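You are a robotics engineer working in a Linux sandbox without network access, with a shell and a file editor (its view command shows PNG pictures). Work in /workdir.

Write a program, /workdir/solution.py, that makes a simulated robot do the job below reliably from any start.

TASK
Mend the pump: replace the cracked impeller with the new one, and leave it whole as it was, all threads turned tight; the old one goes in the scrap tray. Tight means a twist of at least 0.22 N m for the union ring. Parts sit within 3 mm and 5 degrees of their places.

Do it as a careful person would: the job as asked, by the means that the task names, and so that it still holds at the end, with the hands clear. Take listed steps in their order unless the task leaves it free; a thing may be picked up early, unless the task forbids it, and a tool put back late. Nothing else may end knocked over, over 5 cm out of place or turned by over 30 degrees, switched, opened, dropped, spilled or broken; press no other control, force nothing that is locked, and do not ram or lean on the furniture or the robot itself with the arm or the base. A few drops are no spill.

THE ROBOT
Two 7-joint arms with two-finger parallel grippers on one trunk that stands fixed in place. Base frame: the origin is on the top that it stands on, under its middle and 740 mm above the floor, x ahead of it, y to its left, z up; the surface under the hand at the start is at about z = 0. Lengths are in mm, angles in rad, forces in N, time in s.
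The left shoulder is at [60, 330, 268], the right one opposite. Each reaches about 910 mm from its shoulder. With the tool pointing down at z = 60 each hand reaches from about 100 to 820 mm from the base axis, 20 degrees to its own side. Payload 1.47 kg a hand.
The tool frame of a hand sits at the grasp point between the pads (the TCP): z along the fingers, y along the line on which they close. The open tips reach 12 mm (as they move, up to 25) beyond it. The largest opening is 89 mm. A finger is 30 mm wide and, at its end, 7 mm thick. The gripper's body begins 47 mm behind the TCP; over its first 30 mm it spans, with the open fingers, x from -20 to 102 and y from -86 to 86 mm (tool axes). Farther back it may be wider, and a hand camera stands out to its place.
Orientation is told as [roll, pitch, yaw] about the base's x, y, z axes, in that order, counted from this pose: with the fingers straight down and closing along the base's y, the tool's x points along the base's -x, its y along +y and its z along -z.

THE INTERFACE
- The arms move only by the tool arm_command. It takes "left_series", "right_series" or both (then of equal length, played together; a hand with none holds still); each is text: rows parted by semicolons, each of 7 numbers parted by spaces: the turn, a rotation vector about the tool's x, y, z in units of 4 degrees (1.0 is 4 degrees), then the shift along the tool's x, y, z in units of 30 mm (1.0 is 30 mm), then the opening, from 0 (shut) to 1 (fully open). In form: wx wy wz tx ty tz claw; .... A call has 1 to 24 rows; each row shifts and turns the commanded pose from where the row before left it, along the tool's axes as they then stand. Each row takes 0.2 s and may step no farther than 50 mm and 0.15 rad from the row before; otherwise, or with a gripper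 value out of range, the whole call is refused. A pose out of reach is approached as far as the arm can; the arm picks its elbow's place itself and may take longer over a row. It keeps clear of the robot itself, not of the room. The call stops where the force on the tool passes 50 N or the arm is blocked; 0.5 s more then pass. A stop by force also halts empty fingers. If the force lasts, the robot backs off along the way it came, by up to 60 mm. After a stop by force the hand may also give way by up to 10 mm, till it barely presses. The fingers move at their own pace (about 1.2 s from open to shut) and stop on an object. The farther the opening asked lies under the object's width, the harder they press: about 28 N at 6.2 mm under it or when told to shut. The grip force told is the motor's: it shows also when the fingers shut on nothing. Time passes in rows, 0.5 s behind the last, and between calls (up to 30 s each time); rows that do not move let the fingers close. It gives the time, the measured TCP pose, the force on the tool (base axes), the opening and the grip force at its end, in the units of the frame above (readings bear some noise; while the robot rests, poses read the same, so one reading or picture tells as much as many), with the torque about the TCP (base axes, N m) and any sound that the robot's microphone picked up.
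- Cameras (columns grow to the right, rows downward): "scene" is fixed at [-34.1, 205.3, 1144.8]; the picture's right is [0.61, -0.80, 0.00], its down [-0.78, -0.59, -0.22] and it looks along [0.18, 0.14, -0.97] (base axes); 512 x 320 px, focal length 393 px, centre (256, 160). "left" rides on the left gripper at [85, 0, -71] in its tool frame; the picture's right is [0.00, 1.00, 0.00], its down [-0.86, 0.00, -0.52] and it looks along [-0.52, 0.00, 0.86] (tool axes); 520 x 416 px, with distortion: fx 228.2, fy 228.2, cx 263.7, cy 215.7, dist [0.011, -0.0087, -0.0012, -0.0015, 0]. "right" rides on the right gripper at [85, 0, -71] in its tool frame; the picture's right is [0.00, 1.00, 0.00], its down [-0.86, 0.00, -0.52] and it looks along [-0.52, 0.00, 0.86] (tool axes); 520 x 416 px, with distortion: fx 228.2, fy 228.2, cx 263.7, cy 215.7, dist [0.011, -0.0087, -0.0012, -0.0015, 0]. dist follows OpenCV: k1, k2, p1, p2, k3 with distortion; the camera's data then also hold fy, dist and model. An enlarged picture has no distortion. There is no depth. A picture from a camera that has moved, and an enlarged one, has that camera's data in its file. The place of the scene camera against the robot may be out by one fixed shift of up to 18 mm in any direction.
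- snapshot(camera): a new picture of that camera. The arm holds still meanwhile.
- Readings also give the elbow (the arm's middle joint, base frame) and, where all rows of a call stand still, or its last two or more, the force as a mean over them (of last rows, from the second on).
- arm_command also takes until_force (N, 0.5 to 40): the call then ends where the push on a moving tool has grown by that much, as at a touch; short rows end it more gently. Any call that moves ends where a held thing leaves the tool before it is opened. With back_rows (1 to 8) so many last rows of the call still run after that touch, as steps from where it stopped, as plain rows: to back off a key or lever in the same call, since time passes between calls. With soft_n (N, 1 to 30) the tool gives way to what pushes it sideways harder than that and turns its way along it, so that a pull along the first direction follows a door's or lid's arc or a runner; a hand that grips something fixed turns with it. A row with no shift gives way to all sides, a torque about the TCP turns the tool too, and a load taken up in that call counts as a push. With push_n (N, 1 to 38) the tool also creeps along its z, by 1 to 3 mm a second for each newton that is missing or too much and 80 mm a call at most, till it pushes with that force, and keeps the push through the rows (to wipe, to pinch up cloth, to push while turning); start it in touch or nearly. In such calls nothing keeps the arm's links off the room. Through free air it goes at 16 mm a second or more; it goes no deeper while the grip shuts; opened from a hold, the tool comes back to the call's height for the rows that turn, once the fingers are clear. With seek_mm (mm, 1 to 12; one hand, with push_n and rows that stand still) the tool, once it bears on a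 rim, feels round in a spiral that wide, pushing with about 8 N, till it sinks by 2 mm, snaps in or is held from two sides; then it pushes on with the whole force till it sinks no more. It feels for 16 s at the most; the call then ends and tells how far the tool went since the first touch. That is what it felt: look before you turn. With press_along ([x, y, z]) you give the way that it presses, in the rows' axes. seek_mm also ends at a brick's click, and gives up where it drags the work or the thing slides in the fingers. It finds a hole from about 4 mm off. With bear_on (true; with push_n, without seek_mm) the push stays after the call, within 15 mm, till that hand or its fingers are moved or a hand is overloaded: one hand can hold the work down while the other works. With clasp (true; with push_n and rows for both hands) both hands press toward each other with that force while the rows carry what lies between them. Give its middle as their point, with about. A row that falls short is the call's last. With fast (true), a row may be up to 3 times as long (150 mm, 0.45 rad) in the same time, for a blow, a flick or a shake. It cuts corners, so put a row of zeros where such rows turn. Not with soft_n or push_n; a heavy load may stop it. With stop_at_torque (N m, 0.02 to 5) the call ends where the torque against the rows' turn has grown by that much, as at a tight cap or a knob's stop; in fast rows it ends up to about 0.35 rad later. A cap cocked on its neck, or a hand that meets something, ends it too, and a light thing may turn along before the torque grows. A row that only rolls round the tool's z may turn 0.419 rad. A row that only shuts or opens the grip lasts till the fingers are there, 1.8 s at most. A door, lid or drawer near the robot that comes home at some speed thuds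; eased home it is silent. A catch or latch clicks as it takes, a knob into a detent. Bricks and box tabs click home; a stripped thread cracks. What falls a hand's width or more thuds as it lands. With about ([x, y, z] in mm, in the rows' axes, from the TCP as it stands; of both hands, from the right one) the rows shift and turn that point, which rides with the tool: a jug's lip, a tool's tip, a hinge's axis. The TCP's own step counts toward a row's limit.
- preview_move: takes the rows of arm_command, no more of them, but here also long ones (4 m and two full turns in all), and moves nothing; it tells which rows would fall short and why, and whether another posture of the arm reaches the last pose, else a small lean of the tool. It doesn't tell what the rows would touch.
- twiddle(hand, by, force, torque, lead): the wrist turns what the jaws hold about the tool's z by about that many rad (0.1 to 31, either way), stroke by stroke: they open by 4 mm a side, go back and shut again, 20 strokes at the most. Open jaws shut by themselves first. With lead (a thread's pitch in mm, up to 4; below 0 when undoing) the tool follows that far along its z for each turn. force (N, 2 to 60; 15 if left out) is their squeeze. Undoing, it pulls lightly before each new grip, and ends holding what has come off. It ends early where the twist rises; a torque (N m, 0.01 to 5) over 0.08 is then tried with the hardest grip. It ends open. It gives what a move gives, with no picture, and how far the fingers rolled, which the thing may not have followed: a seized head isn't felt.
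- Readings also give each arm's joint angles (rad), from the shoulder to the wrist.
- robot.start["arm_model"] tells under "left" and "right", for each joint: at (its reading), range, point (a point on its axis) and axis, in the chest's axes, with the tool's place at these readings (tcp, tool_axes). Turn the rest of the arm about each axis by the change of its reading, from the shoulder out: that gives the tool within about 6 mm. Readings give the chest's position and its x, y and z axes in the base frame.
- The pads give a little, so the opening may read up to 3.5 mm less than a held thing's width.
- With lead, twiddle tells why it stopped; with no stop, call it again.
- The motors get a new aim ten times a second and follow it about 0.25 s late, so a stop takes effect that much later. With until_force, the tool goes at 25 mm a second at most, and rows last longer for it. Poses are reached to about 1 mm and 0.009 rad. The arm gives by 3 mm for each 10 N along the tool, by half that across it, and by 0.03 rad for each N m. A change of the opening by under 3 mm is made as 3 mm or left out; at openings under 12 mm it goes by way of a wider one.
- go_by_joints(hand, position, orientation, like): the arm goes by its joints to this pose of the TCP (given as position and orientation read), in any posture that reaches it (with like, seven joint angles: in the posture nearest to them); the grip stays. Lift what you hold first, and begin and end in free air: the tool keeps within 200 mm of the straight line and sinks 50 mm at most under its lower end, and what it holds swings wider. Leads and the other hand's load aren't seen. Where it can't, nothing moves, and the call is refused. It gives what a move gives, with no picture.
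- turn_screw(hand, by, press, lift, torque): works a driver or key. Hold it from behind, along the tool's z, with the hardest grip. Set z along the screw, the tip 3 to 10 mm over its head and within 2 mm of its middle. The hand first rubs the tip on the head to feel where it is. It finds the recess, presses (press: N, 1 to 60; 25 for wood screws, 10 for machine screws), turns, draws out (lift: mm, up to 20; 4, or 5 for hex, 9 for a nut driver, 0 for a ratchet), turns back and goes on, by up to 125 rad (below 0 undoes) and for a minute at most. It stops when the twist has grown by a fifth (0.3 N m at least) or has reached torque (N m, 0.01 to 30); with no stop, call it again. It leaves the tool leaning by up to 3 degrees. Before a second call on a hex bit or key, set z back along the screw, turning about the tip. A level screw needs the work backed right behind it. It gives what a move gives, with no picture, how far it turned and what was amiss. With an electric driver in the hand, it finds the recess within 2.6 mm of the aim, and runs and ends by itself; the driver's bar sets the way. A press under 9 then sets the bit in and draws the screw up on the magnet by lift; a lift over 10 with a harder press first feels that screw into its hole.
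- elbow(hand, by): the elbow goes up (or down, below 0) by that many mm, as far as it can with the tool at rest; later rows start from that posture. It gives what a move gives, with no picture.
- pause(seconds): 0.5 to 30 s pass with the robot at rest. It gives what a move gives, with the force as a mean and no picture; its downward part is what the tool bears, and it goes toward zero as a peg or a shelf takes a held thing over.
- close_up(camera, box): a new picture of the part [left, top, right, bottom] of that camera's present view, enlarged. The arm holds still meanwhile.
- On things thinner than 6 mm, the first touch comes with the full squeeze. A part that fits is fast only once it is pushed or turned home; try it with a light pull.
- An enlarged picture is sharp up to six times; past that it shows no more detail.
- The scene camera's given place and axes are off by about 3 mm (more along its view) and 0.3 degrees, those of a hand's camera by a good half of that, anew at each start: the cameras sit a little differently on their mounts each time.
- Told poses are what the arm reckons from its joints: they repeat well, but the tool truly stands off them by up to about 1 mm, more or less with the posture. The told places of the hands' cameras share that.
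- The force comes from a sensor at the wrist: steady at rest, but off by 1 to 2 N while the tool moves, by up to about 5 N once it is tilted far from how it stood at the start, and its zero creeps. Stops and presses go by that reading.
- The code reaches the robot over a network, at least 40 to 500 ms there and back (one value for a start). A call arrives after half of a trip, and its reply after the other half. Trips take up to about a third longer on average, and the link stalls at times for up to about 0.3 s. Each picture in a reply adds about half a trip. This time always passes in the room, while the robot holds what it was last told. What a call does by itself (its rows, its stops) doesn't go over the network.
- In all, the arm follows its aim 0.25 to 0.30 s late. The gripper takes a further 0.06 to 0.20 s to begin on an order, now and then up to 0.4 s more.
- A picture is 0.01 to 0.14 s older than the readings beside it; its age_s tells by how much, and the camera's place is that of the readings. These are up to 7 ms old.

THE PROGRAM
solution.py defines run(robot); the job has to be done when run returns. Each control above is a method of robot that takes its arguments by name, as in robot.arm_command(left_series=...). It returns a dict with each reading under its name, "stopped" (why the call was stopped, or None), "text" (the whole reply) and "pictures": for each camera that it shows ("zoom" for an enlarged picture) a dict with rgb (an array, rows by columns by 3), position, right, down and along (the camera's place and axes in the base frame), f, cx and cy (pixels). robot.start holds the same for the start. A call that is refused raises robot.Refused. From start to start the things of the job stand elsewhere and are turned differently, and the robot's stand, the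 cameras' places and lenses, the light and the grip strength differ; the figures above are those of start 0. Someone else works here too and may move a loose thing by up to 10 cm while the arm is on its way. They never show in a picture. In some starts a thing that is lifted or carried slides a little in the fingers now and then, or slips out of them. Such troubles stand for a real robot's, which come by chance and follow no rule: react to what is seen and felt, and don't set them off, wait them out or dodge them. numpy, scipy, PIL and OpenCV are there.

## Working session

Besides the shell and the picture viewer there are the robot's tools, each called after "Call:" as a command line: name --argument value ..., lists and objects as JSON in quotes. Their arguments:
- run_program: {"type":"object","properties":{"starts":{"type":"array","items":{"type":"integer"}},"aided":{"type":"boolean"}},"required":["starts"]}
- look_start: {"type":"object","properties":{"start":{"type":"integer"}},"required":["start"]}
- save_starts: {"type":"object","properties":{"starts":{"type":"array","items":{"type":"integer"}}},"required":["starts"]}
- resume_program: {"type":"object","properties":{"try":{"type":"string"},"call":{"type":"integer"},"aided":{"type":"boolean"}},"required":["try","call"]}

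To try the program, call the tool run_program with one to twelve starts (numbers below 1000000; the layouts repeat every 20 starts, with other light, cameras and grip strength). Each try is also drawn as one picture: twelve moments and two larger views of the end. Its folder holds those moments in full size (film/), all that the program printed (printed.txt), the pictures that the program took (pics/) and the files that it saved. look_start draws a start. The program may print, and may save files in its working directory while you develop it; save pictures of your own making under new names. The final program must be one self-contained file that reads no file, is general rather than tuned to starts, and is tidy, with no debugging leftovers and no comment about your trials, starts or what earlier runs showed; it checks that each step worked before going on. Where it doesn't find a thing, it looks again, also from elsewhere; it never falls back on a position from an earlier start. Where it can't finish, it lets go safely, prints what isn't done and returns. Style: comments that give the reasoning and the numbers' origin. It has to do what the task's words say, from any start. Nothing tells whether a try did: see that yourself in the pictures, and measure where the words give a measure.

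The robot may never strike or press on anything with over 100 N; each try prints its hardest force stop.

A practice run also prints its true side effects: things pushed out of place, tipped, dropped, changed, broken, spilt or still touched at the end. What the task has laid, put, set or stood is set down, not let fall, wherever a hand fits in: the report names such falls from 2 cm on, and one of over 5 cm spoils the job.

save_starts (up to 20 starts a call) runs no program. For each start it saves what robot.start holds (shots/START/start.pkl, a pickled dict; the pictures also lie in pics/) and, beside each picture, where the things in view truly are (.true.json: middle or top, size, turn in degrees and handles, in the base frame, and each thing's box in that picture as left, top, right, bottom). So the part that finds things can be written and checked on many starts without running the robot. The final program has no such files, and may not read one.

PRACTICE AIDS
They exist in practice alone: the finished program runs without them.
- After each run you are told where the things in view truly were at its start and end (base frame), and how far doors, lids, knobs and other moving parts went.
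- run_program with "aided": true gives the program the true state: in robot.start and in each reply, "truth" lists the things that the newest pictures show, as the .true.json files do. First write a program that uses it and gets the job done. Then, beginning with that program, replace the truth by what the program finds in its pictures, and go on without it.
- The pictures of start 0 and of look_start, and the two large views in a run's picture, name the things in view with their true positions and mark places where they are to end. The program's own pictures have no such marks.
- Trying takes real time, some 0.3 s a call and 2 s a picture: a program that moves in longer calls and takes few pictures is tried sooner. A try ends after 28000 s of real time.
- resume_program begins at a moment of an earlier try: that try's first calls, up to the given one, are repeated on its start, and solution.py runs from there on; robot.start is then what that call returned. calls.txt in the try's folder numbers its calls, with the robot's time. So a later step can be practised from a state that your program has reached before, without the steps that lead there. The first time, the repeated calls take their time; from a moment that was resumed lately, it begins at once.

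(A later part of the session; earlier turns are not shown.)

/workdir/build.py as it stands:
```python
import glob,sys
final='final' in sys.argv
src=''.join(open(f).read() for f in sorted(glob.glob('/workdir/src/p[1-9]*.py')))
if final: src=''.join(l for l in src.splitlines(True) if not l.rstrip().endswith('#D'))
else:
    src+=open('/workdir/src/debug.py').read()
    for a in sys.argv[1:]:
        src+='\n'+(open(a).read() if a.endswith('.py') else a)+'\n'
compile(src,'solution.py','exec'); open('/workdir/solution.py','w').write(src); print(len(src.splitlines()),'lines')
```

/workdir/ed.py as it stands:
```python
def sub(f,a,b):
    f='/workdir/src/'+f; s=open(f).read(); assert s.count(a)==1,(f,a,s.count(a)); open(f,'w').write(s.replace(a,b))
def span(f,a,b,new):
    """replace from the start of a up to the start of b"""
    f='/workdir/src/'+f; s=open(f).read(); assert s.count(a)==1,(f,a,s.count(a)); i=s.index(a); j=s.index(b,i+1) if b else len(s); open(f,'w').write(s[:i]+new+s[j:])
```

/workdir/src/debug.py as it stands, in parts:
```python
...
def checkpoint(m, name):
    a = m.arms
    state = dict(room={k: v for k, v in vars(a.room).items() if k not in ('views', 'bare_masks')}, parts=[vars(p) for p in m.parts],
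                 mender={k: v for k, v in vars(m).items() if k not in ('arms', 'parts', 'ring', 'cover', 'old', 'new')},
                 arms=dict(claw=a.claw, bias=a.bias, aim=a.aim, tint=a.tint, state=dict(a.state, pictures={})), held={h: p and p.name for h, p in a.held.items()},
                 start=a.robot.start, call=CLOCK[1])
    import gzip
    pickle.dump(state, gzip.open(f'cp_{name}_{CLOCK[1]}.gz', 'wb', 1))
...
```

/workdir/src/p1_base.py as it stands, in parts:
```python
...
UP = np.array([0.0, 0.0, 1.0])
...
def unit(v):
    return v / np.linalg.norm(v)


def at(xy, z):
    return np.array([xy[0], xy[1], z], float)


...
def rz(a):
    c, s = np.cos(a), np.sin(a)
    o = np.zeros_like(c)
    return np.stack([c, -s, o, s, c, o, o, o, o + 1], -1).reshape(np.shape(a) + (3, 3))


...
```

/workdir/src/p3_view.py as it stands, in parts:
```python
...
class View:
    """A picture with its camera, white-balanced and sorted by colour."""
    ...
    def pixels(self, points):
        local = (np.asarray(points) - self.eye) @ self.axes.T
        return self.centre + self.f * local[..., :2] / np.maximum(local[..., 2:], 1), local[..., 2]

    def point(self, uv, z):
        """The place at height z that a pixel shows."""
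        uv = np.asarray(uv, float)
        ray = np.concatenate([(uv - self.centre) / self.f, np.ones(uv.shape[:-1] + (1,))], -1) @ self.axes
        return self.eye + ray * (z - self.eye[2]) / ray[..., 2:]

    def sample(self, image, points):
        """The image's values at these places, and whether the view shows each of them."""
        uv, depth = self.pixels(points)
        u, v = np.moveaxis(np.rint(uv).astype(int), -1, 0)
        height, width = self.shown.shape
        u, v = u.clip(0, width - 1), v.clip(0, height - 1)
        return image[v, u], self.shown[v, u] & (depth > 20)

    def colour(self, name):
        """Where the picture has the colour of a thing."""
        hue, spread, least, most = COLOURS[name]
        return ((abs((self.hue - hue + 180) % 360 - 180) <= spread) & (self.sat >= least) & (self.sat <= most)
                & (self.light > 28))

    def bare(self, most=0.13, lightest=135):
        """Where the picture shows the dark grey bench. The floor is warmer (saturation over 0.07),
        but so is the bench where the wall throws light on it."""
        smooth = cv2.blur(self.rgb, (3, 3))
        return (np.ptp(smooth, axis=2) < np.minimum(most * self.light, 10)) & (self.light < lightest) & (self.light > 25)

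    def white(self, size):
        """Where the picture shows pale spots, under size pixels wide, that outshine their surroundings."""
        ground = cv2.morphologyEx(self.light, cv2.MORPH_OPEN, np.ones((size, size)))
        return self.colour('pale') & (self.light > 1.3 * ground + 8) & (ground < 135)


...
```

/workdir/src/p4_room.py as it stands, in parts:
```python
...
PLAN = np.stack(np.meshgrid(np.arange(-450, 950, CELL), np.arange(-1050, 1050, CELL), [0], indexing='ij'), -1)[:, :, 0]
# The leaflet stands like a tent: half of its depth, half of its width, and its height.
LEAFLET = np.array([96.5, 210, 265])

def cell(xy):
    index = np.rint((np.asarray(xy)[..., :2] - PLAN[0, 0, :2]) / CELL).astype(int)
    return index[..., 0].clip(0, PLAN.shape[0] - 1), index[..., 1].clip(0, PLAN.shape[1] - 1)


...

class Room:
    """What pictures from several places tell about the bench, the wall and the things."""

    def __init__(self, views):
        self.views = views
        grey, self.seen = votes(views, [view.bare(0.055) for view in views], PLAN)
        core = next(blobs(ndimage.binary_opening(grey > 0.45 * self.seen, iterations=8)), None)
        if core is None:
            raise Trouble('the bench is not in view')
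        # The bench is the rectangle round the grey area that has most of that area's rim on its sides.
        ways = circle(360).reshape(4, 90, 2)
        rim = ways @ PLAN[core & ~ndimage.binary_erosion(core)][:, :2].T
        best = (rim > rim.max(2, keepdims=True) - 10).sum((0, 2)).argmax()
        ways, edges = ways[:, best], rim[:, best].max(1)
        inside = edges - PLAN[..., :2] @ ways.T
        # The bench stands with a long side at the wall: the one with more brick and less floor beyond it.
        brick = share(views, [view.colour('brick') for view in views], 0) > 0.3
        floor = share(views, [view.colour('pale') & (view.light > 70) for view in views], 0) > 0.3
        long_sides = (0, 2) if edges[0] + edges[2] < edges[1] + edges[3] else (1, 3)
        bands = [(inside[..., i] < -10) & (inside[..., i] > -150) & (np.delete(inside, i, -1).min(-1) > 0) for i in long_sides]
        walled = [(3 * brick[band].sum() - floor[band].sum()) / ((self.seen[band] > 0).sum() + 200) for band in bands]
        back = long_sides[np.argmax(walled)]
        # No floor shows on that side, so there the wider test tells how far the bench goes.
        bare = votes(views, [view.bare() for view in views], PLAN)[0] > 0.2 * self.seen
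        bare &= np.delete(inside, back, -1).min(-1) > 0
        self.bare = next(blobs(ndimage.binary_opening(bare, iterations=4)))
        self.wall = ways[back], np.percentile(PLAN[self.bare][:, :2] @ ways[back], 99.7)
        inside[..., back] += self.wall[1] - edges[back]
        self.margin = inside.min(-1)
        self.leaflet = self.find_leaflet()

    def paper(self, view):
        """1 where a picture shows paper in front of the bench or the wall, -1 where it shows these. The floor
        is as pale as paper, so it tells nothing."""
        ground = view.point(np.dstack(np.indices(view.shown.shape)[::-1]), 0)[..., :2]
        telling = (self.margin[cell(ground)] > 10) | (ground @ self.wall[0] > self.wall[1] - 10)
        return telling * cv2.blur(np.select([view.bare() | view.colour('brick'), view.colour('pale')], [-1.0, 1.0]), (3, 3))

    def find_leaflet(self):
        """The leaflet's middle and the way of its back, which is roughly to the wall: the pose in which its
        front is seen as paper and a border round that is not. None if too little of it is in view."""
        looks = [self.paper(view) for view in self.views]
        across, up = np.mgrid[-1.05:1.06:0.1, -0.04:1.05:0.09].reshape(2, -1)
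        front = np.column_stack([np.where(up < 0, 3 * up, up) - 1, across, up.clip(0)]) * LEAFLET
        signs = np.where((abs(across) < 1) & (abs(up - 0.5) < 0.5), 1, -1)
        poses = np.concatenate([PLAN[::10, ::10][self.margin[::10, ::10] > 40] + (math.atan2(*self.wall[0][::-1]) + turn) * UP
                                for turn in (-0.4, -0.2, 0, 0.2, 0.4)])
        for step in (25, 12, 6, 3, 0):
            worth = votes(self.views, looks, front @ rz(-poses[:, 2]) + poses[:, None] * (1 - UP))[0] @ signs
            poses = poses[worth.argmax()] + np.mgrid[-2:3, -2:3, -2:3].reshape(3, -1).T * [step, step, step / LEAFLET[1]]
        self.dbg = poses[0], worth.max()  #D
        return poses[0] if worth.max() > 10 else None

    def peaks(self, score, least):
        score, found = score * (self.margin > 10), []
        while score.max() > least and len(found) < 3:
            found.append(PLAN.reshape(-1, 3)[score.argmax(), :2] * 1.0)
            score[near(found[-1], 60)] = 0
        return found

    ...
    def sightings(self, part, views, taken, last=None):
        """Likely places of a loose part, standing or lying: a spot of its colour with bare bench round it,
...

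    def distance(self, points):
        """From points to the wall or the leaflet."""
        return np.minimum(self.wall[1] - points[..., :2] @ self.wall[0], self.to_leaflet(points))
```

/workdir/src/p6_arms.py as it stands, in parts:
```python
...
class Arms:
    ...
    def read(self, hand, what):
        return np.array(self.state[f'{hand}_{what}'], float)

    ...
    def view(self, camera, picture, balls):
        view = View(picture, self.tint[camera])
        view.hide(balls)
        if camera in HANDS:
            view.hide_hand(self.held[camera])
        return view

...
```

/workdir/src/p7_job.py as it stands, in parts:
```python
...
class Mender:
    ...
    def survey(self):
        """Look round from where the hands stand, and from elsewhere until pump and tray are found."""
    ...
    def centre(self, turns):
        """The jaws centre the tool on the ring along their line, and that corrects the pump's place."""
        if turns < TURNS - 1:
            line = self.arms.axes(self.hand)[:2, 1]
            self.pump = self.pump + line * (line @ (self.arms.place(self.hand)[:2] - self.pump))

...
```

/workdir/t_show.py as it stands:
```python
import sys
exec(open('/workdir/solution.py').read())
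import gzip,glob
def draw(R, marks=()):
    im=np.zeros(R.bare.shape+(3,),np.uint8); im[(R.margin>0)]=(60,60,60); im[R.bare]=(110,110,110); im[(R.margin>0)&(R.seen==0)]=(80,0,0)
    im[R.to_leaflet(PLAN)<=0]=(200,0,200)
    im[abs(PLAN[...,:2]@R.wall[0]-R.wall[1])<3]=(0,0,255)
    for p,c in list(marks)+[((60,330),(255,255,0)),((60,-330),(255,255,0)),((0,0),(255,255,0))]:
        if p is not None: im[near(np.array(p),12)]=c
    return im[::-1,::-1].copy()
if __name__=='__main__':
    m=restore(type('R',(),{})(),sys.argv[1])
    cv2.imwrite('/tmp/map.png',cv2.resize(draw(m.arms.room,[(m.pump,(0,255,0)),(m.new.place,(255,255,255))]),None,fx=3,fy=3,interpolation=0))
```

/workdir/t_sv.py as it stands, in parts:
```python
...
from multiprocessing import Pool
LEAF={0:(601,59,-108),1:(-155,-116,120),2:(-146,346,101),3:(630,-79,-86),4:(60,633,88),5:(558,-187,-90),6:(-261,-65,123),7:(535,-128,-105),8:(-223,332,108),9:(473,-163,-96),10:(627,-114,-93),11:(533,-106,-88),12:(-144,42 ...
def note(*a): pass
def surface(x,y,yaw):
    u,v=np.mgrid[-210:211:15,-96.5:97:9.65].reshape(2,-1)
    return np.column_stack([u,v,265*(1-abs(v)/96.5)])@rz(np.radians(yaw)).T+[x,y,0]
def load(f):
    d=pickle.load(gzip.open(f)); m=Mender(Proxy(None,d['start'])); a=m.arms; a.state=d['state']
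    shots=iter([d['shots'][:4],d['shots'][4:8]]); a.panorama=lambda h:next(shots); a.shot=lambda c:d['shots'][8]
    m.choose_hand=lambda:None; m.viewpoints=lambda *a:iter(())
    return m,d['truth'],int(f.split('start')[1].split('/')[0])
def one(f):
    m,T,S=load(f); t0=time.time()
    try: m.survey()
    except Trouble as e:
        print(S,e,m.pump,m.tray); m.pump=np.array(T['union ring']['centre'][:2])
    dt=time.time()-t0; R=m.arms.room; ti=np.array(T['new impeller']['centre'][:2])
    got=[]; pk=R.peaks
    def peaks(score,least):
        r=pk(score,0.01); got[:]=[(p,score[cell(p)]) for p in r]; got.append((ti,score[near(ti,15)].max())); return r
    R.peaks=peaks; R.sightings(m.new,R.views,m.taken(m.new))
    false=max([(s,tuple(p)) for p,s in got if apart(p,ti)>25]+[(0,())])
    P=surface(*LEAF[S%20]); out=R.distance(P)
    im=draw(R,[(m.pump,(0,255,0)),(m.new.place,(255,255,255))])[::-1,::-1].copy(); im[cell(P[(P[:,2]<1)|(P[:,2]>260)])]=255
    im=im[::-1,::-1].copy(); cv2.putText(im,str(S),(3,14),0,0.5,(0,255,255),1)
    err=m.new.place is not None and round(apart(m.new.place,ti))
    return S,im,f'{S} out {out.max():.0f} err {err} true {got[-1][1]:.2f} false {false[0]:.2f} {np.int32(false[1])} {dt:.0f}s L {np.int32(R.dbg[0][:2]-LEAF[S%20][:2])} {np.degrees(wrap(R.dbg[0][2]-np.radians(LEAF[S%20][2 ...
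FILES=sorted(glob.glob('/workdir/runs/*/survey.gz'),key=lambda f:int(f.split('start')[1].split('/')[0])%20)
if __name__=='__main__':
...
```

View /tmp/map.png

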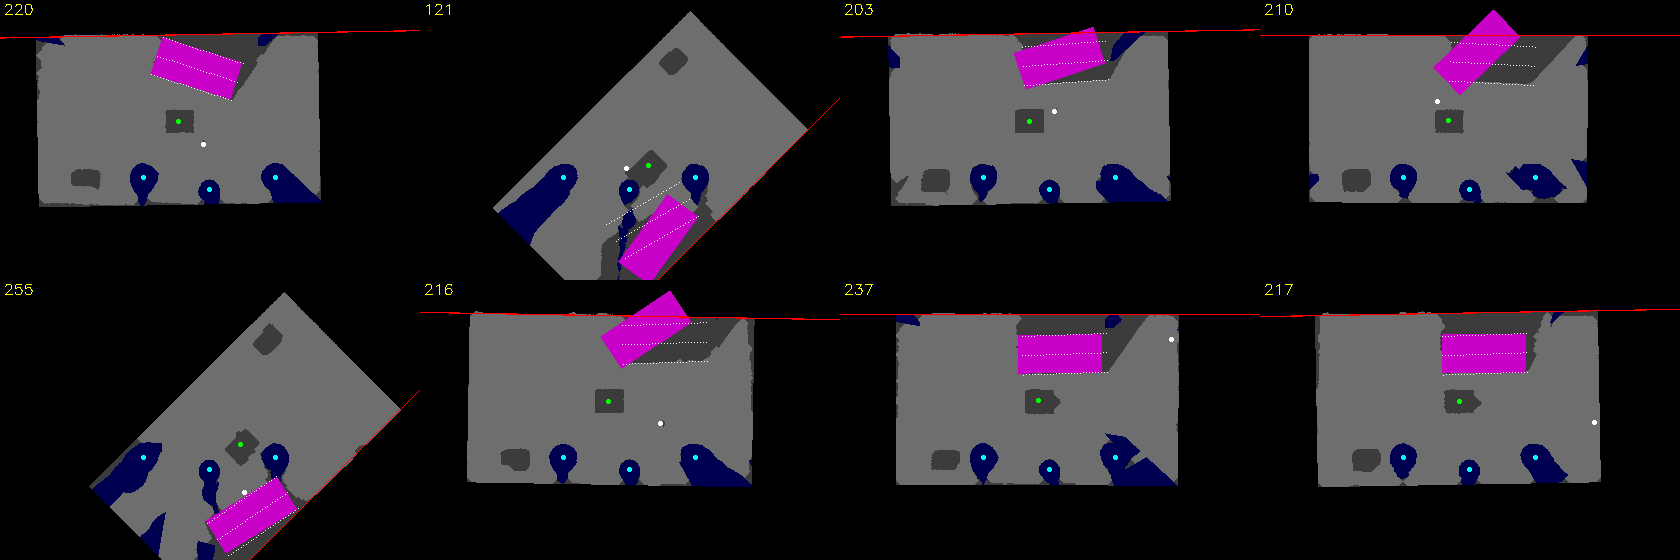

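```bash
cd /workdir && python - <<'EOF'
from ed import *
sub('p3_view.py','''    def point(self, uv, z):
        """The place at height z that a pixel shows."""
        uv = np.asarray(uv, float)
        ray = np.concatenate([(uv - self.centre) / self.f, np.ones(uv.shape[:-1] + (1,))], -1) @ self.axes
        return self.eye + ray * (z - self.eye[2]) / ray[..., 2:]
''','''    def rays(self):
        """The way in which each pixel looks."""
        rows, columns = np.indices(self.shown.shape)
        return np.dstack([columns - self.centre[0], rows - self.centre[1], np.full(rows.shape, self.f)]) @ self.axes
''')
sub('p4_room.py','''class Room:
''','''def meet_leaflet(pose, eyes, rays, larger=0):
    """Which rays meet the leaflet in a pose: those that are inside all five of its faces before they leave one."""
    depth, width, height = LEAFLET
    faces = np.array([unit([height, 0, depth]), unit([-height, 0, depth]), [0, 1, 0], [0, -1, 0], -UP])
    offsets = np.array([faces[0, 0] * depth] * 2 + [width, width, 0]) + larger
    faces = faces @ rz(-pose[2])
    toward = faces @ rays.T + 1e-9
    way = (offsets[:, None] - faces @ (np.atleast_2d(eyes) - at(pose, 0)).T) / toward
    return np.where(toward < 0, way, 0).max(0) < np.where(toward > 0, way, np.inf).min(0)


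class Room:
''')
span('p4_room.py',"    def paper(self, view):","    def peaks(",'''    def paper(self, view):
        """A sample of a picture's pixels: eye, ray, and 1 for paper in front of the bench or the wall, or -1 for
        these themselves. The floor is as pale as paper, so it tells nothing."""
        paper = cv2.blur(np.select([view.bare() | view.colour('brick'), view.colour('pale')], [-1.0, 1.0]), (5, 5))
        paper, rays = paper[view.shown][::67], view.rays()[view.shown][::67]
        ground = view.eye[:2] + rays[:, :2] * view.eye[2] / np.maximum(-rays[:, 2:], 1)
        telling = (self.margin[cell(ground)] > 10) | (ground @ self.wall[0] > self.wall[1] - 10)
        return np.column_stack([view.eye + 0 * rays, rays, paper])[telling]

    def find_leaflet(self):
        """The leaflet's middle and the way of its back, which is roughly to the wall: the pose in which it
        covers the most paper and the least bench and wall. None if too little of it is in view."""
        eyes, rays, paper = np.split(np.concatenate([self.paper(view) for view in self.views]), [3, 6], 1)

        def loss(pose):
            return -paper[meet_leaflet(pose, eyes, rays)].sum()
        places = PLAN[::12, ::12][self.margin[::12, ::12] > 60] + math.atan2(*self.wall[0][::-1]) * UP
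        pose = min(np.concatenate([places + turn * UP for turn in (-0.25, 0, 0.25)]), key=loss)
        for step in (25, 12, 6, 3):
            pose = min(pose + np.mgrid[-2:3, -2:3, -2:3].reshape(3, -1).T * [step, step, step / LEAFLET[1]], key=loss)
        self.dbg = pose, -loss(pose)  #D
        return pose if loss(pose) < -10 else None

''')
EOF
grep -n "\.point(" src/p*.py; python build.py; python t_sv.py 121 220 237 217 203 210 216 255
```

```text
1732 lines
200 out 25 err 5 true 0.73 false 0.52 [580 280] 2s L [13 -7] -3 w 1334
220 out 64 err 10 true 0.59 false 0.58 [ 255 -525] 2s L [ 26 -29] 11 w 2271
241 out 81 err 6 true 0.61 false 0.59 [-190   70] 2s L [-87  11] 2 w 72
201 out 93 err 6 true 0.69 false 0.63 [ -75 -155] 2s L [-84  19] -4 w 215
221 out 87 err 6 true 0.64 false 0.56 [ -45 -205] 2s L [-91  16] 2 w 245
121 out 85 err 3 true 0.59 false 0.50 [-200   65] 2s L [-87  17] 1 w 234
242 out 9 err 7 true 0.73 false 0.40 [-70 550] 2s L [-1  3] 3 w 299
222 out 5 err 4 true 0.71 false 0.56 [-270  715] 2s L [-4 -3] 0 w 248
202 out 7 err 3 true 0.75 false 0.41 [-70 535] 2s L [-1  0] 2 w 302
203 out 15 err 4 true 0.81 false 0.55 [ 225 -565] 2s L [ 9 -5] 2 w 1090
223 out 6 err 1 true 0.82 false 0.49 [ 170 -565] 2s L [ 3 -2] -1 w 1292
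224 out 9 err 7 true 0.65 false 0.39 [160 440] 2s L [-5 -3] -1 w 700
204 out 6 err 7 true 0.66 false 0.36 [165 460] 2s L [-5  0] 0 w 1009
205 out 29 err 6 true 0.70 false 0.63 [ 570 -490] 2s L [12 -1] -5 w 1167
225 out 3 err 6 true 0.61 false 0.58 [ 280 -555] 2s L [3 2] 0 w 996
206 out 13 err 11 true 0.78 false 0.58 [-205   60] 2s L [-9 -6] -1 w 123
246 out 14 err 7 true 0.76 false 0.47 [ -65 -165] 2s L [  0 -12] 1 w 170
226 out 65 err 7 true 0.84 false 0.60 [ -70 -180] 2s L [-36 -21] 8 w 167
227 out 30 err 231 true 0.54 false 0.56 [-90 -55] 2s L [29 -9] -0 w 1953
207 out 51 err 12 true 0.63 false 0.58 [500  85] 2s L [29 -3] -7 w 1753
208 out 13 err 3 true 0.82 false 0.52 [-115  365] 1s L [-10   1] -1 w 163
228 out 8 err 2 true 0.76 false 0.39 [-125  390] 2s L [ 1 -5] 2 w 264
248 out 5 err 2 true 0.82 false 0.41 [-130  400] 2s L [-3 -2] 0 w 277
229 out 57 err 5 true 0.79 false 0.59 [ 200 -605] 2s L [37 -3] -6 w 1526
209 out 38 err 4 true 0.80 false 0.58 [410  40] 2s L [28 -3] -3 w 1552
210 out 2 err 4 true 0.77 false 0.50 [ 310 -560] 2s L [ 0 -1] 1 w 926
230 out 10 err 5 true 0.80 false 0.62 [ 145 -565] 2s L [9 2] 0 w 909
231 out 22 err 5 true 0.71 false 0.60 [ 230 -505] 2s L [ 9 -3] -4 w 1597
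211 out 16 err 5 true 0.79 false 0.58 [ 245 -505] 2s L [ 6 -3] -3 w 1240
252 out 7 err 5 true 0.84 false 0.57 [-170  675] 2s L [-3 -6] -1 w 424
232 out 8 err 2 true 0.83 false 0.56 [-50 625] 2s L [-3  0] 2 w 377
212 out 11 err 2 true 0.86 false 0.69 [-15 220] 2s L [-6  0] -2 w 272
253 out 17 err 6 true 0.79 false 0.55 [-65 -65] 2s L [-11  -7] -1 w 117
213 out 7 err 1 true 0.82 false 0.45 [-405   95] 2s L [ 1 -7] -0 w 586
233 out 17 err 5 true 0.81 false 0.57 [-100   20] 2s L [  1 -10] 2 w 158
234 out 29 err 189 true 0.53 false 0.53 [410  85] 2s L [15  3] -5 w 1192
214 out 16 err 7 true 0.52 false 0.46 [ 120 -615] 2s L [17  0] 0 w 1210
255 out 19 err 307 true 0.51 false 0.62 [-120 -170] 2s L [-4  6] -5 w 235
215 out 17 err 293 true 0.54 false 0.61 [-100 -205] 2s L [ -2 -17] 0 w 250
235 out 5 err 353 true 0.55 false 0.61 [-165 -110] 2s L [-4  3] -0 w 242
236 out 10 err 3 true 0.82 false 0.50 [ 140 -570] 2s L [ 9 -2] 0 w 701
216 out 9 err 5 true 0.76 false 0.63 [ 145 -555] 2s L [7 1] 1 w 642
237 out 35 err 646 true 0.37 false 0.52 [ 650 -610] 2s L [35  5] 0 w 1989
217 out 67 err 589 true 0.33 false 0.55 [ 235 -625] 2s L [48 14] 6 w 1476
218 out 37 err 2 true 0.67 false 0.45 [ 50 -30] 2s L [28  0] 3 w 2309
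238 out 50 err 2 true 0.65 false 0.54 [300 730] 2s L [34 10] 5 w 1859
239 out 5 err 5 true 0.55 false 0.45 [ 145 -560] 2s L [ 4 -4] 0 w 1460
219 out 33 err 246 true 0.48 false 0.59 [510 190] 2s L [27 -1] 2 w 1736
```

```bash
cd /workdir && python - <<'EOF'
from ed import *
span('p4_room.py',"    def paper(self, view):","    def find_leaflet(",'''    def paper(self, view):
        """A sample of a picture's pixels: eye, ray, and 1 for paper in front of the bench or the wall, or -1 for
        these themselves. The floor is as pale as paper, so it tells nothing."""
        rays = view.rays()
        ground = view.eye[:2] + rays[..., :2] * view.eye[2] / np.maximum(-rays[..., 2:], 1)
        bench, wall = self.margin[cell(ground)] > 10, ground @ self.wall[0] > self.wall[1]
        paper = view.colour('pale') & ~view.bare() & (view.light > 60)
        paper = 1.0 * paper - (bench & view.bare() | wall & view.colour('brick'))
        return np.dstack([view.eye + 0 * rays, rays, paper])[view.shown & (bench | wall)][::67]

''')
import glob,gzip,pickle
for f in glob.glob('runs/*/survey.gz'):
    if int(f.split('start')[1].split('/')[0])%20==1: print(f,pickle.load(gzip.open(f))['truth'].get('leaflet'))
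EOF
python build.py; grep -l leaflet shots/{1,21,41}/pics/*.true.json 2>/dev/null; cat > t_pap.py <<'EOF'
exec(open('/workdir/t_sv.py').read().split("if __name__=='__main__':\n    res")[0])
rows=[]
for S in sys.argv[1:]:
    m,T,S=load([f for f in FILES if f'start{S}/' in f][0]); m.survey(); R=m.arms.room; ims=[]
    for v in R.views:
        hit=meet_leaflet(R.leaflet,v.eye,v.rays().reshape(-1,3)).reshape(v.shown.shape)
        im=v.rgb[:,:,::-1].clip(0,255).astype(np.uint8).copy()
        im[v.colour('pale')&~v.bare()&(v.light>60),1]=255; im[v.bare(),0]=255; im[v.colour('brick'),2]=255; im[~v.shown]//=3
        cv2.drawContours(im,cv2.findContours(np.uint8(hit),cv2.RETR_LIST,cv2.CHAIN_APPROX_NONE)[0],-1,(255,255,255),1)
        ims.append(((hit&v.shown).sum(),cv2.resize(im,(390,312))))
    rows.append(np.hstack([i for _,i in sorted(ims,key=lambda a:-a[0])[:4]]))
cv2.imwrite('/tmp/m1.png',np.vstack(rows))
EOF
python t_pap.py 217 220 226
```

```text
runs/056_start241/survey.gz None
runs/053_start201/survey.gz None
runs/054_start221/survey.gz None
runs/053_start121/survey.gz None
1733 lines
```

View /tmp/m1.png

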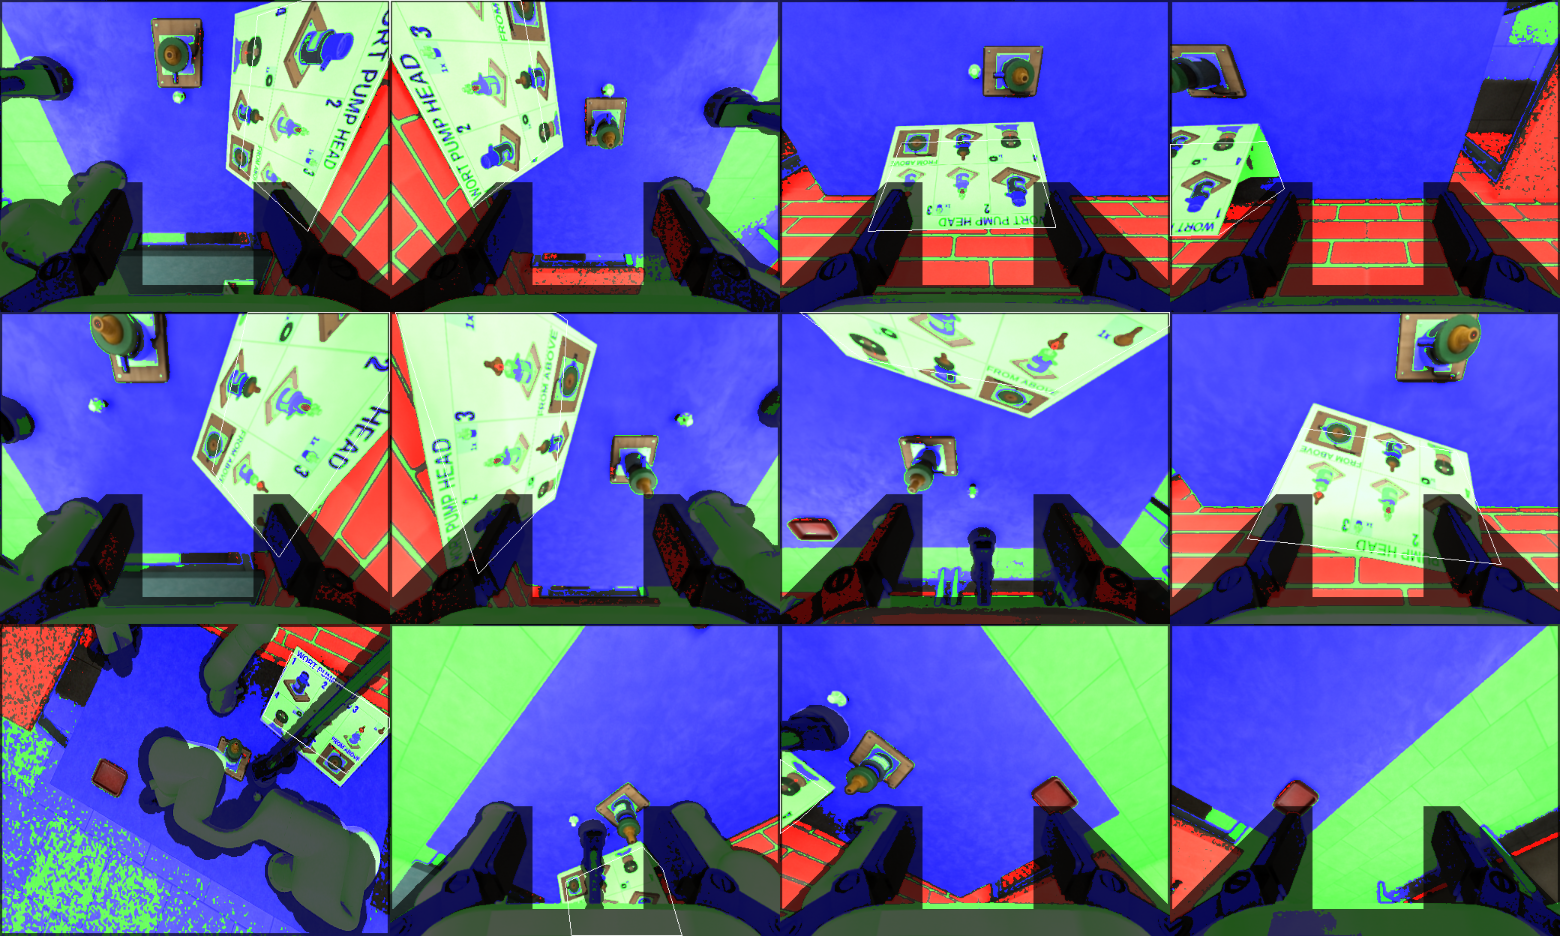

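```bash
cd /workdir && python - <<'EOF'
from ed import *
span('p4_room.py',"        places = PLAN[::12, ::12]","    def peaks(",'''
        def refine(pose):
            simplex = pose + 40 * np.vstack([0 * pose, np.diag([1, 1, 1 / LEAFLET[1]])])
            return optimize.minimize(loss, pose, method='Nelder-Mead', options={'initial_simplex': simplex, 'xatol': 1}).x
        places = PLAN[::12, ::12][self.margin[::12, ::12] > 60] + math.atan2(*self.wall[0][::-1]) * UP
        poses = sorted(np.concatenate([places + turn * UP for turn in (-0.25, 0, 0.25)]), key=loss)
        pose = min((refine(refine(pose)) for pose in poses[:5]), key=loss)
        self.dbg = pose, -loss(pose), loss  #D
        return pose if loss(pose) < -10 else None

''')
sub('../t_sv.py',"w {R.dbg[1]:.0f}","w {R.dbg[1]:.0f} {-R.dbg[2](np.array([*LEAF[S%20][:2],np.radians(LEAF[S%20][2]+90)])):.0f}")
EOF
python build.py; python t_sv.py | sed -E 's/err.*[0-9]s L//' | paste - - | column -t -s$'\t'
```

```text
1736 linesbash: column: command not found
```

```bash
cd /workdir && python t_sv.py | sed -E 's/err.*[0-9]s L//' | paste - - -
```

```text
200 out 36  [27 -7] 3 w 1318 1329	220 out 63  [ 28 -18] 10 w 2290 1988	241 out 77  [-71  23] -1 w 71 -19
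201 out 109  [-97  14] -5 w 197 14	221 out 90  [-85  23] -1 w 259 -3	121 out 84  [-86  16] 0 w 255 25
242 out 3  [ 0 -1] 1 w 260 254	222 out 7  [-1 -6] 0 w 251 238	202 out 5  [-2 -2] 0 w 293 276
203 out 5  [ 2 -4] -0 w 1094 1067	223 out 3  [1 0] -0 w 1438 1407	224 out 9  [-4 -1] 1 w 761 754
204 out 8  [-3  0] 1 w 1048 1030	205 out 19  [ 7 -4] -3 w 1194 1171	225 out 18  [ 6 -2] -3 w 959 942
206 out 13  [-7 -3] -2 w 136 128	246 out 1  [0 0] 0 w 165 163	226 out 61  [-37 -29] 5 w 168 159
227 out 56  [49 -9] -3 w 1975 1588	207 out 52  [41 -6] -4 w 1756 1514	208 out 15  [-11  -1] -1 w 140 116
228 out 3  [-1 -1] -0 w 269 265	248 out 8  [-6  0] -0 w 272 260	229 out 33  [23 -4] -3 w 1477 1341
209 out 29  [22 -3] -2 w 1574 1460	210 out 5  [3 0] 0 w 970 959	230 out 10  [ 6 -1] -1 w 916 900
231 out 25  [10  0] -4 w 1556 1483	211 out 8  [3 0] -1 w 1209 1196	252 out 15  [-4 -4] -3 w 413 401
232 out 2  [-1  1] 0 w 420 411	212 out 6  [-4  0] -0 w 241 235	253 out 67  [-24 -35] 8 w 102 97
213 out 17  [-4 -9] 2 w 577 559	233 out 19  [-4 -8] 3 w 157 150	234 out 51  [33  1] -6 w 1211 1126
214 out 17  [13 -2] -1 w 1158 1117	255 out 8  [-3  2] 2 w 198 192	215 out 13  [ -6 -11] -0 w 232 205
235 out 7  [-6  2] 0 w 226 219	236 out 6  [4 0] 1 w 735 715	216 out 3  [0 0] -1 w 695 688
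237 out 37  [36  0] 1 w 1943 1680	217 out 52  [54  4] 0 w 1391 1196	218 out 36  [29 -3] 3 w 2308 2081
238 out 29  [16  1] -4 w 1844 1773	239 out 5  [2 2] 1 w 1449 1432	219 out 58  [48 -8] 3 w 1697 1560
```

```bash
cd /workdir && python - <<'EOF'
from ed import *
span('p4_room.py',"# The leaflet stands like","\n\ndef cell",'''# The leaflet is a sheet of 420 x 297 mm that leans back on a prop, 265 mm high on a base 193 mm deep.
# Its five faces (front, back, ends, base), and how far each is from the middle of that base:
LEAFLET_FACES = np.array([unit([-265, 0, 134]), unit([265, 0, 59]), [0, 1, 0], [0, -1, 0], -UP])
LEAFLET_SIZE = abs(LEAFLET_FACES) @ [193 / 2, 420 / 2, 0]
''')
span('p4_room.py',"def meet_leaflet","class Room",'''def meet_leaflet(pose, eyes, rays, larger=0):
    """Which rays meet the leaflet in a pose: those that get inside all of its faces before they leave one."""
    faces = LEAFLET_FACES @ rz(-pose[2])
    toward = rays @ faces.T + 1e-9
    way = (LEAFLET_SIZE + larger - (eyes - at(pose, 0)) @ faces.T) / toward
    return np.where(toward < 0, way, 0).max(-1) < np.where(toward > 0, way, np.inf).min(-1)


''')
sub('p4_room.py',"np.diag([1, 1, 1 / LEAFLET[1]])","np.diag([1, 1, 1 / 210])")
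span('p4_room.py',"        depth, width, height = LEAFLET\n","    def distance(",'''        out = (((points - at(self.leaflet, 0)) @ rz(self.leaflet[2])) @ LEAFLET_FACES.T - LEAFLET_SIZE).clip(0)
        return np.hypot(np.maximum(out[..., :2].max(-1), points[..., 2] - 265), out[..., 2:4].max(-1))

''')
EOF
python build.py; python t_sv.py | sed -E 's/err.*\] ([0-9]+s) L/\1/' | paste - - -
```

```text
1733 lines
200 out 35 4s [1 1] -0 w 1471 1453	220 out 50 5s [ 5 -6] 3 w 2535 2469	241 out 105 3s [-76  25] -1 w 74 -14
201 out 117 3s [-83  20] -3 w 212 18	221 out 106 4s [-82  22] -0 w 277 12	121 out 111 3s [-86  17] -0 w 261 24
242 out 40 3s [0 1] 2 w 265 259	222 out 38 3s [-1 -6] 0 w 257 251	202 out 38 3s [-3 -1] 0 w 294 280
203 out 37 4s [ 1 -1] -1 w 1171 1156	223 out 36 4s [2 0] -0 w 1519 1500	224 out 35 4s [0 0] -0 w 805 803
204 out 40 4s [-3 -1] 1 w 1089 1073	205 out 40 4s [ 0 -1] -2 w 1300 1294	225 out 39 4s [0 0] -1 w 1024 1017
206 out 45 3s [-8 -3] -1 w 142 135	246 out 36 3s [-1  0] -0 w 164 162	226 out 55 3s [ -4 -10] 4 w 184 173
227 out 53 4s [14  0] -2 w 2222 2130	207 out 48 4s [7 0] -2 w 1998 1933	208 out 46 3s [-12   2] -1 w 140 116
228 out 36 3s [-1 -1] -0 w 267 263	248 out 48 3s [-6 -1] -3 w 270 260	229 out 51 4s [9 0] -3 w 1641 1600
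209 out 55 4s [10  0] -4 w 1766 1748	210 out 42 4s [3 2] 2 w 1017 999	230 out 38 4s [0 0] -1 w 975 970
231 out 35 4s [1 0] 0 w 1702 1695	211 out 35 4s [ 0 -2] -0 w 1351 1341	252 out 37 3s [ 0 -7] -1 w 430 418
232 out 36 3s [-1  5] 0 w 420 408	212 out 38 3s [-4  1] -0 w 242 236	253 out 88 3s [-20 -29] 7 w 103 96
213 out 48 3s [-4 -9] 2 w 608 591	233 out 47 3s [-3 -5] 3 w 164 159	234 out 49 4s [4 2] -3 w 1402 1378
214 out 36 4s [ 0 -3] -0 w 1298 1287	255 out 29 3s [ 8 11] -2 w 208 201	215 out 52 3s [ -9 -14] 1 w 244 223
235 out 38 3s [-3  0] -1 w 222 218	236 out 38 4s [3 0] 0 w 782 773	216 out 38 4s [ 1 -1] -1 w 742 730
237 out 35 4s [ 1 -2] -0 w 2184 2156	217 out 54 4s [11  4] -3 w 1565 1486	218 out 36 4s [2 0] -0 w 2571 2558
238 out 39 4s [3 1] -1 w 2132 2107	239 out 38 4s [ 1 -2] 1 w 1561 1543	219 out 46 4s [7 4] -2 w 1915 1880
```

```bash
cd /workdir && python - <<'EOF'
from ed import *
sub('p4_room.py',"420 x 297","420 x 300"); sub('p4_room.py',"unit([-265, 0, 134]), unit([265, 0, 59])","unit([-265, 0, 141]), unit([265, 0, 52])")
sub('../t_sv.py',"265*(1-abs(v)/96.5)","np.interp(v,[-96.5,44.5,96.5],[0,265,0])")
sub('p4_room.py',"        self.leaflet = self.find_leaflet()\n","        self.leaflet = None     # the middle of its base and the way of its back\n        self.find_leaflet(views)\n")
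span('p4_room.py',"    def find_leaflet(","    def peaks(",'''    def find_leaflet(self, views):
        """The leaflet stands where it covers the most paper and the least bench and wall, with its back roughly
        to the wall. It counts as seen, or as moved, only if that fits these pictures clearly better."""
        eyes, rays, paper = np.split(np.concatenate([self.paper(view) for view in views]), [3, 6], 1)

        def loss(pose):
            return 0 if pose is None else -paper[meet_leaflet(pose, eyes, rays)].sum()

        def refine(pose):
            simplex = pose + np.vstack([0 * pose, np.diag([40, 40, 0.2])])
            return optimize.minimize(loss, pose, method='Nelder-Mead', options={'initial_simplex': simplex, 'xatol': 1}).x
        places = PLAN[::12, ::12][self.margin[::12, ::12] > 60] + math.atan2(*self.wall[0][::-1]) * UP
        guesses = sorted(np.concatenate([places + turn * UP for turn in (-0.25, 0, 0.25)]), key=loss)
        pose = min((refine(refine(guess)) for guess in guesses[:5]), key=loss)
        self.dbg = pose, -loss(pose), loss  #D
        note('leaflet', pose, loss(pose), loss(self.leaflet))  #D
        if loss(pose) < loss(self.leaflet) - 0.05 * abs(loss(pose)) - 15:
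            self.leaflet = pose

''')
sub('debug.py',"('views', 'bare_masks')","('views', 'dbg')")
EOF
python build.py; cat > t_mv.py <<'EOF'
exec(open('/workdir/t_sv.py').read().split("if __name__=='__main__':\n    res")[0])
def load_views(f):
    small,*rest=pickle.load(gzip.open(f)); vs=[]
    for s in small:
        v=View(s); v.shown=s['shown']; vs.append(v)
    return vs,*rest
m,T,S=load([f for f in FILES if 'start121/' in f][0]); m.survey(); R=m.arms.room; print(R.leaflet)
for f in sorted(glob.glob('runs/052*/views*')):
    vs,taken,name,truth=load_views(f); old=R.leaflet; R.find_leaflet(vs)
    print(f[-6:-3],R.dbg[0],R.dbg[1],-R.dbg[2](old),name,R.sightings([p for p in m.parts if p.name==name][0],vs,taken[:4]))
EOF
python t_mv.py; python t_sv.py | sed -E 's/ w .*//' | paste - -
```

```text
1736 lines
[-239.54 -101.32   -2.61]
175 [-238.23  -93.73   -2.62] 1396.0 1327.0 new impeller [array([85., 20.]), array([ 65., 480.]), array([-110., -290.])]
215 [-242.26  -93.7    -2.64] 401.0 378.0 new impeller [array([-190.,  570.]), array([100.,  20.]), array([-205.,   65.])]
250 [-238.38  -93.66   -2.61] 873.0 827.0 new impeller [array([ -55., -290.]), array([ -60., -430.]), array([-285.,  475.])]
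282 [-200.56 -132.24   -2.72] 258.0 -52.0 new impeller [array([-245.,   95.]), array([-300.,   70.]), array([-35., 600.])]
312 [-206.09 -135.52   -2.7 ] 285.0 261.0 new impeller [array([105.,  15.]), array([-120.,  585.]), array([ -65., -320.])]
350 [-215.22 -136.56   -2.76] 73.0 61.0 new impeller [array([100.,  20.]), array([-50., 580.]), array([-140.,   10.])]
402 [-208.5  -137.24   -2.72] 1283.0 1206.0 new impeller [array([85., 20.]), array([-60., 580.]), array([ -55., -315.])]
436 [-231.53 -145.43   -2.73] 70.0 59.0 new impeller [array([90., 20.]), array([-250.,  100.]), array([-305.,   70.])]
469 [-195.71 -151.01   -2.69] 349.0 308.0 new impeller [array([105.,  15.]), array([-170.,   60.]), array([-120.,  585.])]
515 [-204.76 -145.63   -2.68] 55.0 49.0 new impeller [array([335.,  65.]), array([ -85., -115.]), array([ -60., -170.])]
599 [-228.46 -120.69   -2.6 ] 67.0 62.0 new impeller [array([335.,  65.]), array([ -25., -240.]), array([ -75., -140.])]
649 [-206.94 -157.12   -2.67] 62.0 57.0 new impeller [array([330., 140.]), array([ -15., -265.]), array([ -35., -205.])]
735 [-197.84 -152.76   -2.65] 160.0 159.0 cover [array([200.,  65.]), array([105., -15.]), array([ 200., -100.])]
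200 out 2 err 5 true 0.73 false 0.52 [ 190 -520] 4s L [1 0] 0	220 out 10 err 10 true 0.59 false 0.58 [ 255 -525] 5s L [ 2 -4] 2
241 out 78 err 6 true 0.61 false 0.59 [-190   70] 3s L [-78  21] -0	201 out 93 err 6 true 0.69 false 0.63 [ -75 -155] 3s L [-86  23] -3
221 out 81 err 6 true 0.64 false 0.53 [ -45 -200] 3s L [-80  22] -1	121 out 80 err 3 true 0.59 false 0.50 [-200   65] 3s L [-84  14] 0
242 out 2 err 7 true 0.73 false 0.40 [-70 550] 3s L [-1  1] 0	222 out 4 err 4 true 0.71 false 0.56 [-270  715] 3s L [-3  0] -0
202 out 4 err 3 true 0.75 false 0.41 [-70 535] 3s L [-3  0] 0	203 out 3 err 4 true 0.81 false 0.55 [ 225 -565] 4s L [1 0] -1
223 out 3 err 1 true 0.82 false 0.49 [ 170 -565] 4s L [0 1] -1	224 out 0 err 7 true 0.65 false 0.30 [ 345 -375] 4s L [0 0] -0
204 out 6 err 7 true 0.66 false 0.31 [430 975] 4s L [-2 -1] 1	205 out 2 err 6 true 0.70 false 0.63 [ 570 -490] 4s L [0 0] -0
225 out 3 err 6 true 0.61 false 0.58 [ 280 -555] 4s L [ 0 -2] -0	206 out 12 err 11 true 0.78 false 0.58 [-205   60] 3s L [-7 -4] -1
246 out 4 err 7 true 0.76 false 0.43 [ -55 -165] 3s L [1 0] 1	226 out 11 err 7 true 0.84 false 0.58 [-115  -70] 3s L [-6 -2] 1
227 out 12 err 231 true 0.54 false 0.56 [-90 -55] 4s L [7 0] -2	207 out 7 err 12 true 0.63 false 0.55 [ 585 -485] 4s L [4 0] -1
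208 out 19 err 3 true 0.82 false 0.52 [-115  365] 3s L [-14   2] -2	228 out 3 err 2 true 0.76 false 0.39 [-125  395] 3s L [-1 -2] -0
248 out 10 err 2 true 0.82 false 0.41 [-130  400] 3s L [-6  0] -1	229 out 11 err 5 true 0.79 false 0.59 [ 200 -605] 4s L [5 0] -2
209 out 12 err 4 true 0.80 false 0.52 [255 730] 4s L [5 0] -2	210 out 6 err 4 true 0.77 false 0.50 [ 310 -560] 4s L [1 4] 0
230 out 6 err 5 true 0.80 false 0.62 [ 145 -565] 4s L [1 0] -1	231 out 2 err 5 true 0.71 false 0.60 [ 230 -505] 4s L [0 0] -0
211 out 2 err 5 true 0.79 false 0.58 [ 245 -505] 4s L [ 0 -1] -0	252 out 8 err 5 true 0.84 false 0.57 [-170  675] 4s L [ 0 -6] -1
232 out 8 err 2 true 0.83 false 0.48 [-30 420] 3s L [-2  7] 0	212 out 6 err 2 true 0.86 false 0.69 [-15 220] 3s L [-4  1] -0
253 out 56 err 6 true 0.79 false 0.55 [-65 -65] 3s L [-23 -32] 6	213 out 8 err 1 true 0.82 false 0.45 [-405   95] 3s L [-2 -6] 1
233 out 13 err 5 true 0.81 false 0.57 [-100   20] 3s L [-2 -5] 2	234 out 9 err 655 true 0.53 false 0.53 [ 540 -465] 4s L [2 1] -2
214 out 4 err 7 true 0.52 false 0.46 [ 120 -615] 4s L [1 0] -1	255 out 20 err 278 true 0.51 false 0.59 [ -80 -225] 3s L [ 8 10] -2
215 out 15 err 293 true 0.54 false 0.61 [-100 -205] 4s L [ -4 -12] 1	235 out 5 err 353 true 0.55 false 0.61 [-165 -110] 4s L [-3  1] -1
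236 out 3 err 3 true 0.82 false 0.50 [ 140 -570] 4s L [2 0] 0	216 out 3 err 5 true 0.76 false 0.63 [ 145 -555] 4s L [ 2 -1] -0
237 out 2 err 646 true 0.37 false 0.52 [ 650 -610] 4s L [1 0] -0	217 out 13 err 589 true 0.33 false 0.55 [ 235 -625] 4s L [8 0] -2
218 out 4 err 2 true 0.67 false 0.45 [ 50 -30] 5s L [ 3 -1] 0	238 out 6 err 2 true 0.65 false 0.54 [300 730] 5s L [2 1] -1
239 out 5 err 5 true 0.55 false 0.45 [ 145 -560] 4s L [ 0 -3] 1	219 out 6 err 10 true 0.48 false 0.47 [ 575 -330] 4s L [2 3] -1
```

```bash
cd /workdir && sed -i 's/1:(-155,-116,120)/1:(-238,-94,120)/' t_sv.py && cat > t_wh.py <<'EOF'
exec(open('/workdir/t_sv.py').read().split("if __name__=='__main__':\n    res")[0])
rows=[]
for a in sys.argv[1:]:
    S,x,y=a.split(','); p=np.array([float(x),float(y),20])
    m,T,S=load([f for f in FILES if f'start{S}/' in f][0]); m.survey(); R=m.arms.room; ims=[]
    for v in R.views:
        w=v.white(int(60*v.f/v.eye[2])|1) if 'size' in View.white.__code__.co_varnames[:2] else v.white()
        if not v.sample(w,p)[1]: continue
        im=v.rgb[:,:,::-1].clip(0,255).astype(np.uint8).copy(); im[~v.shown]//=2; im2=im.copy(); im2[w,2]=255
        c=tuple(float(t) for t in v.pixels(p)[0])
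        ims.append(np.vstack([cv2.resize(cv2.getRectSubPix(i,(80,50),c),None,fx=2.5,fy=2.5,interpolation=0) for i in (im,im2)]))
    ims+=[ims[0]*0]*7
    rows.append(np.hstack(ims[:7]))
cv2.imwrite('/tmp/m1.png',np.vstack(rows))
EOF
python t_wh.py 217,235,-625 217,336,-45 227,-90,-55 205,570,-490
```

```text
(no output)
```

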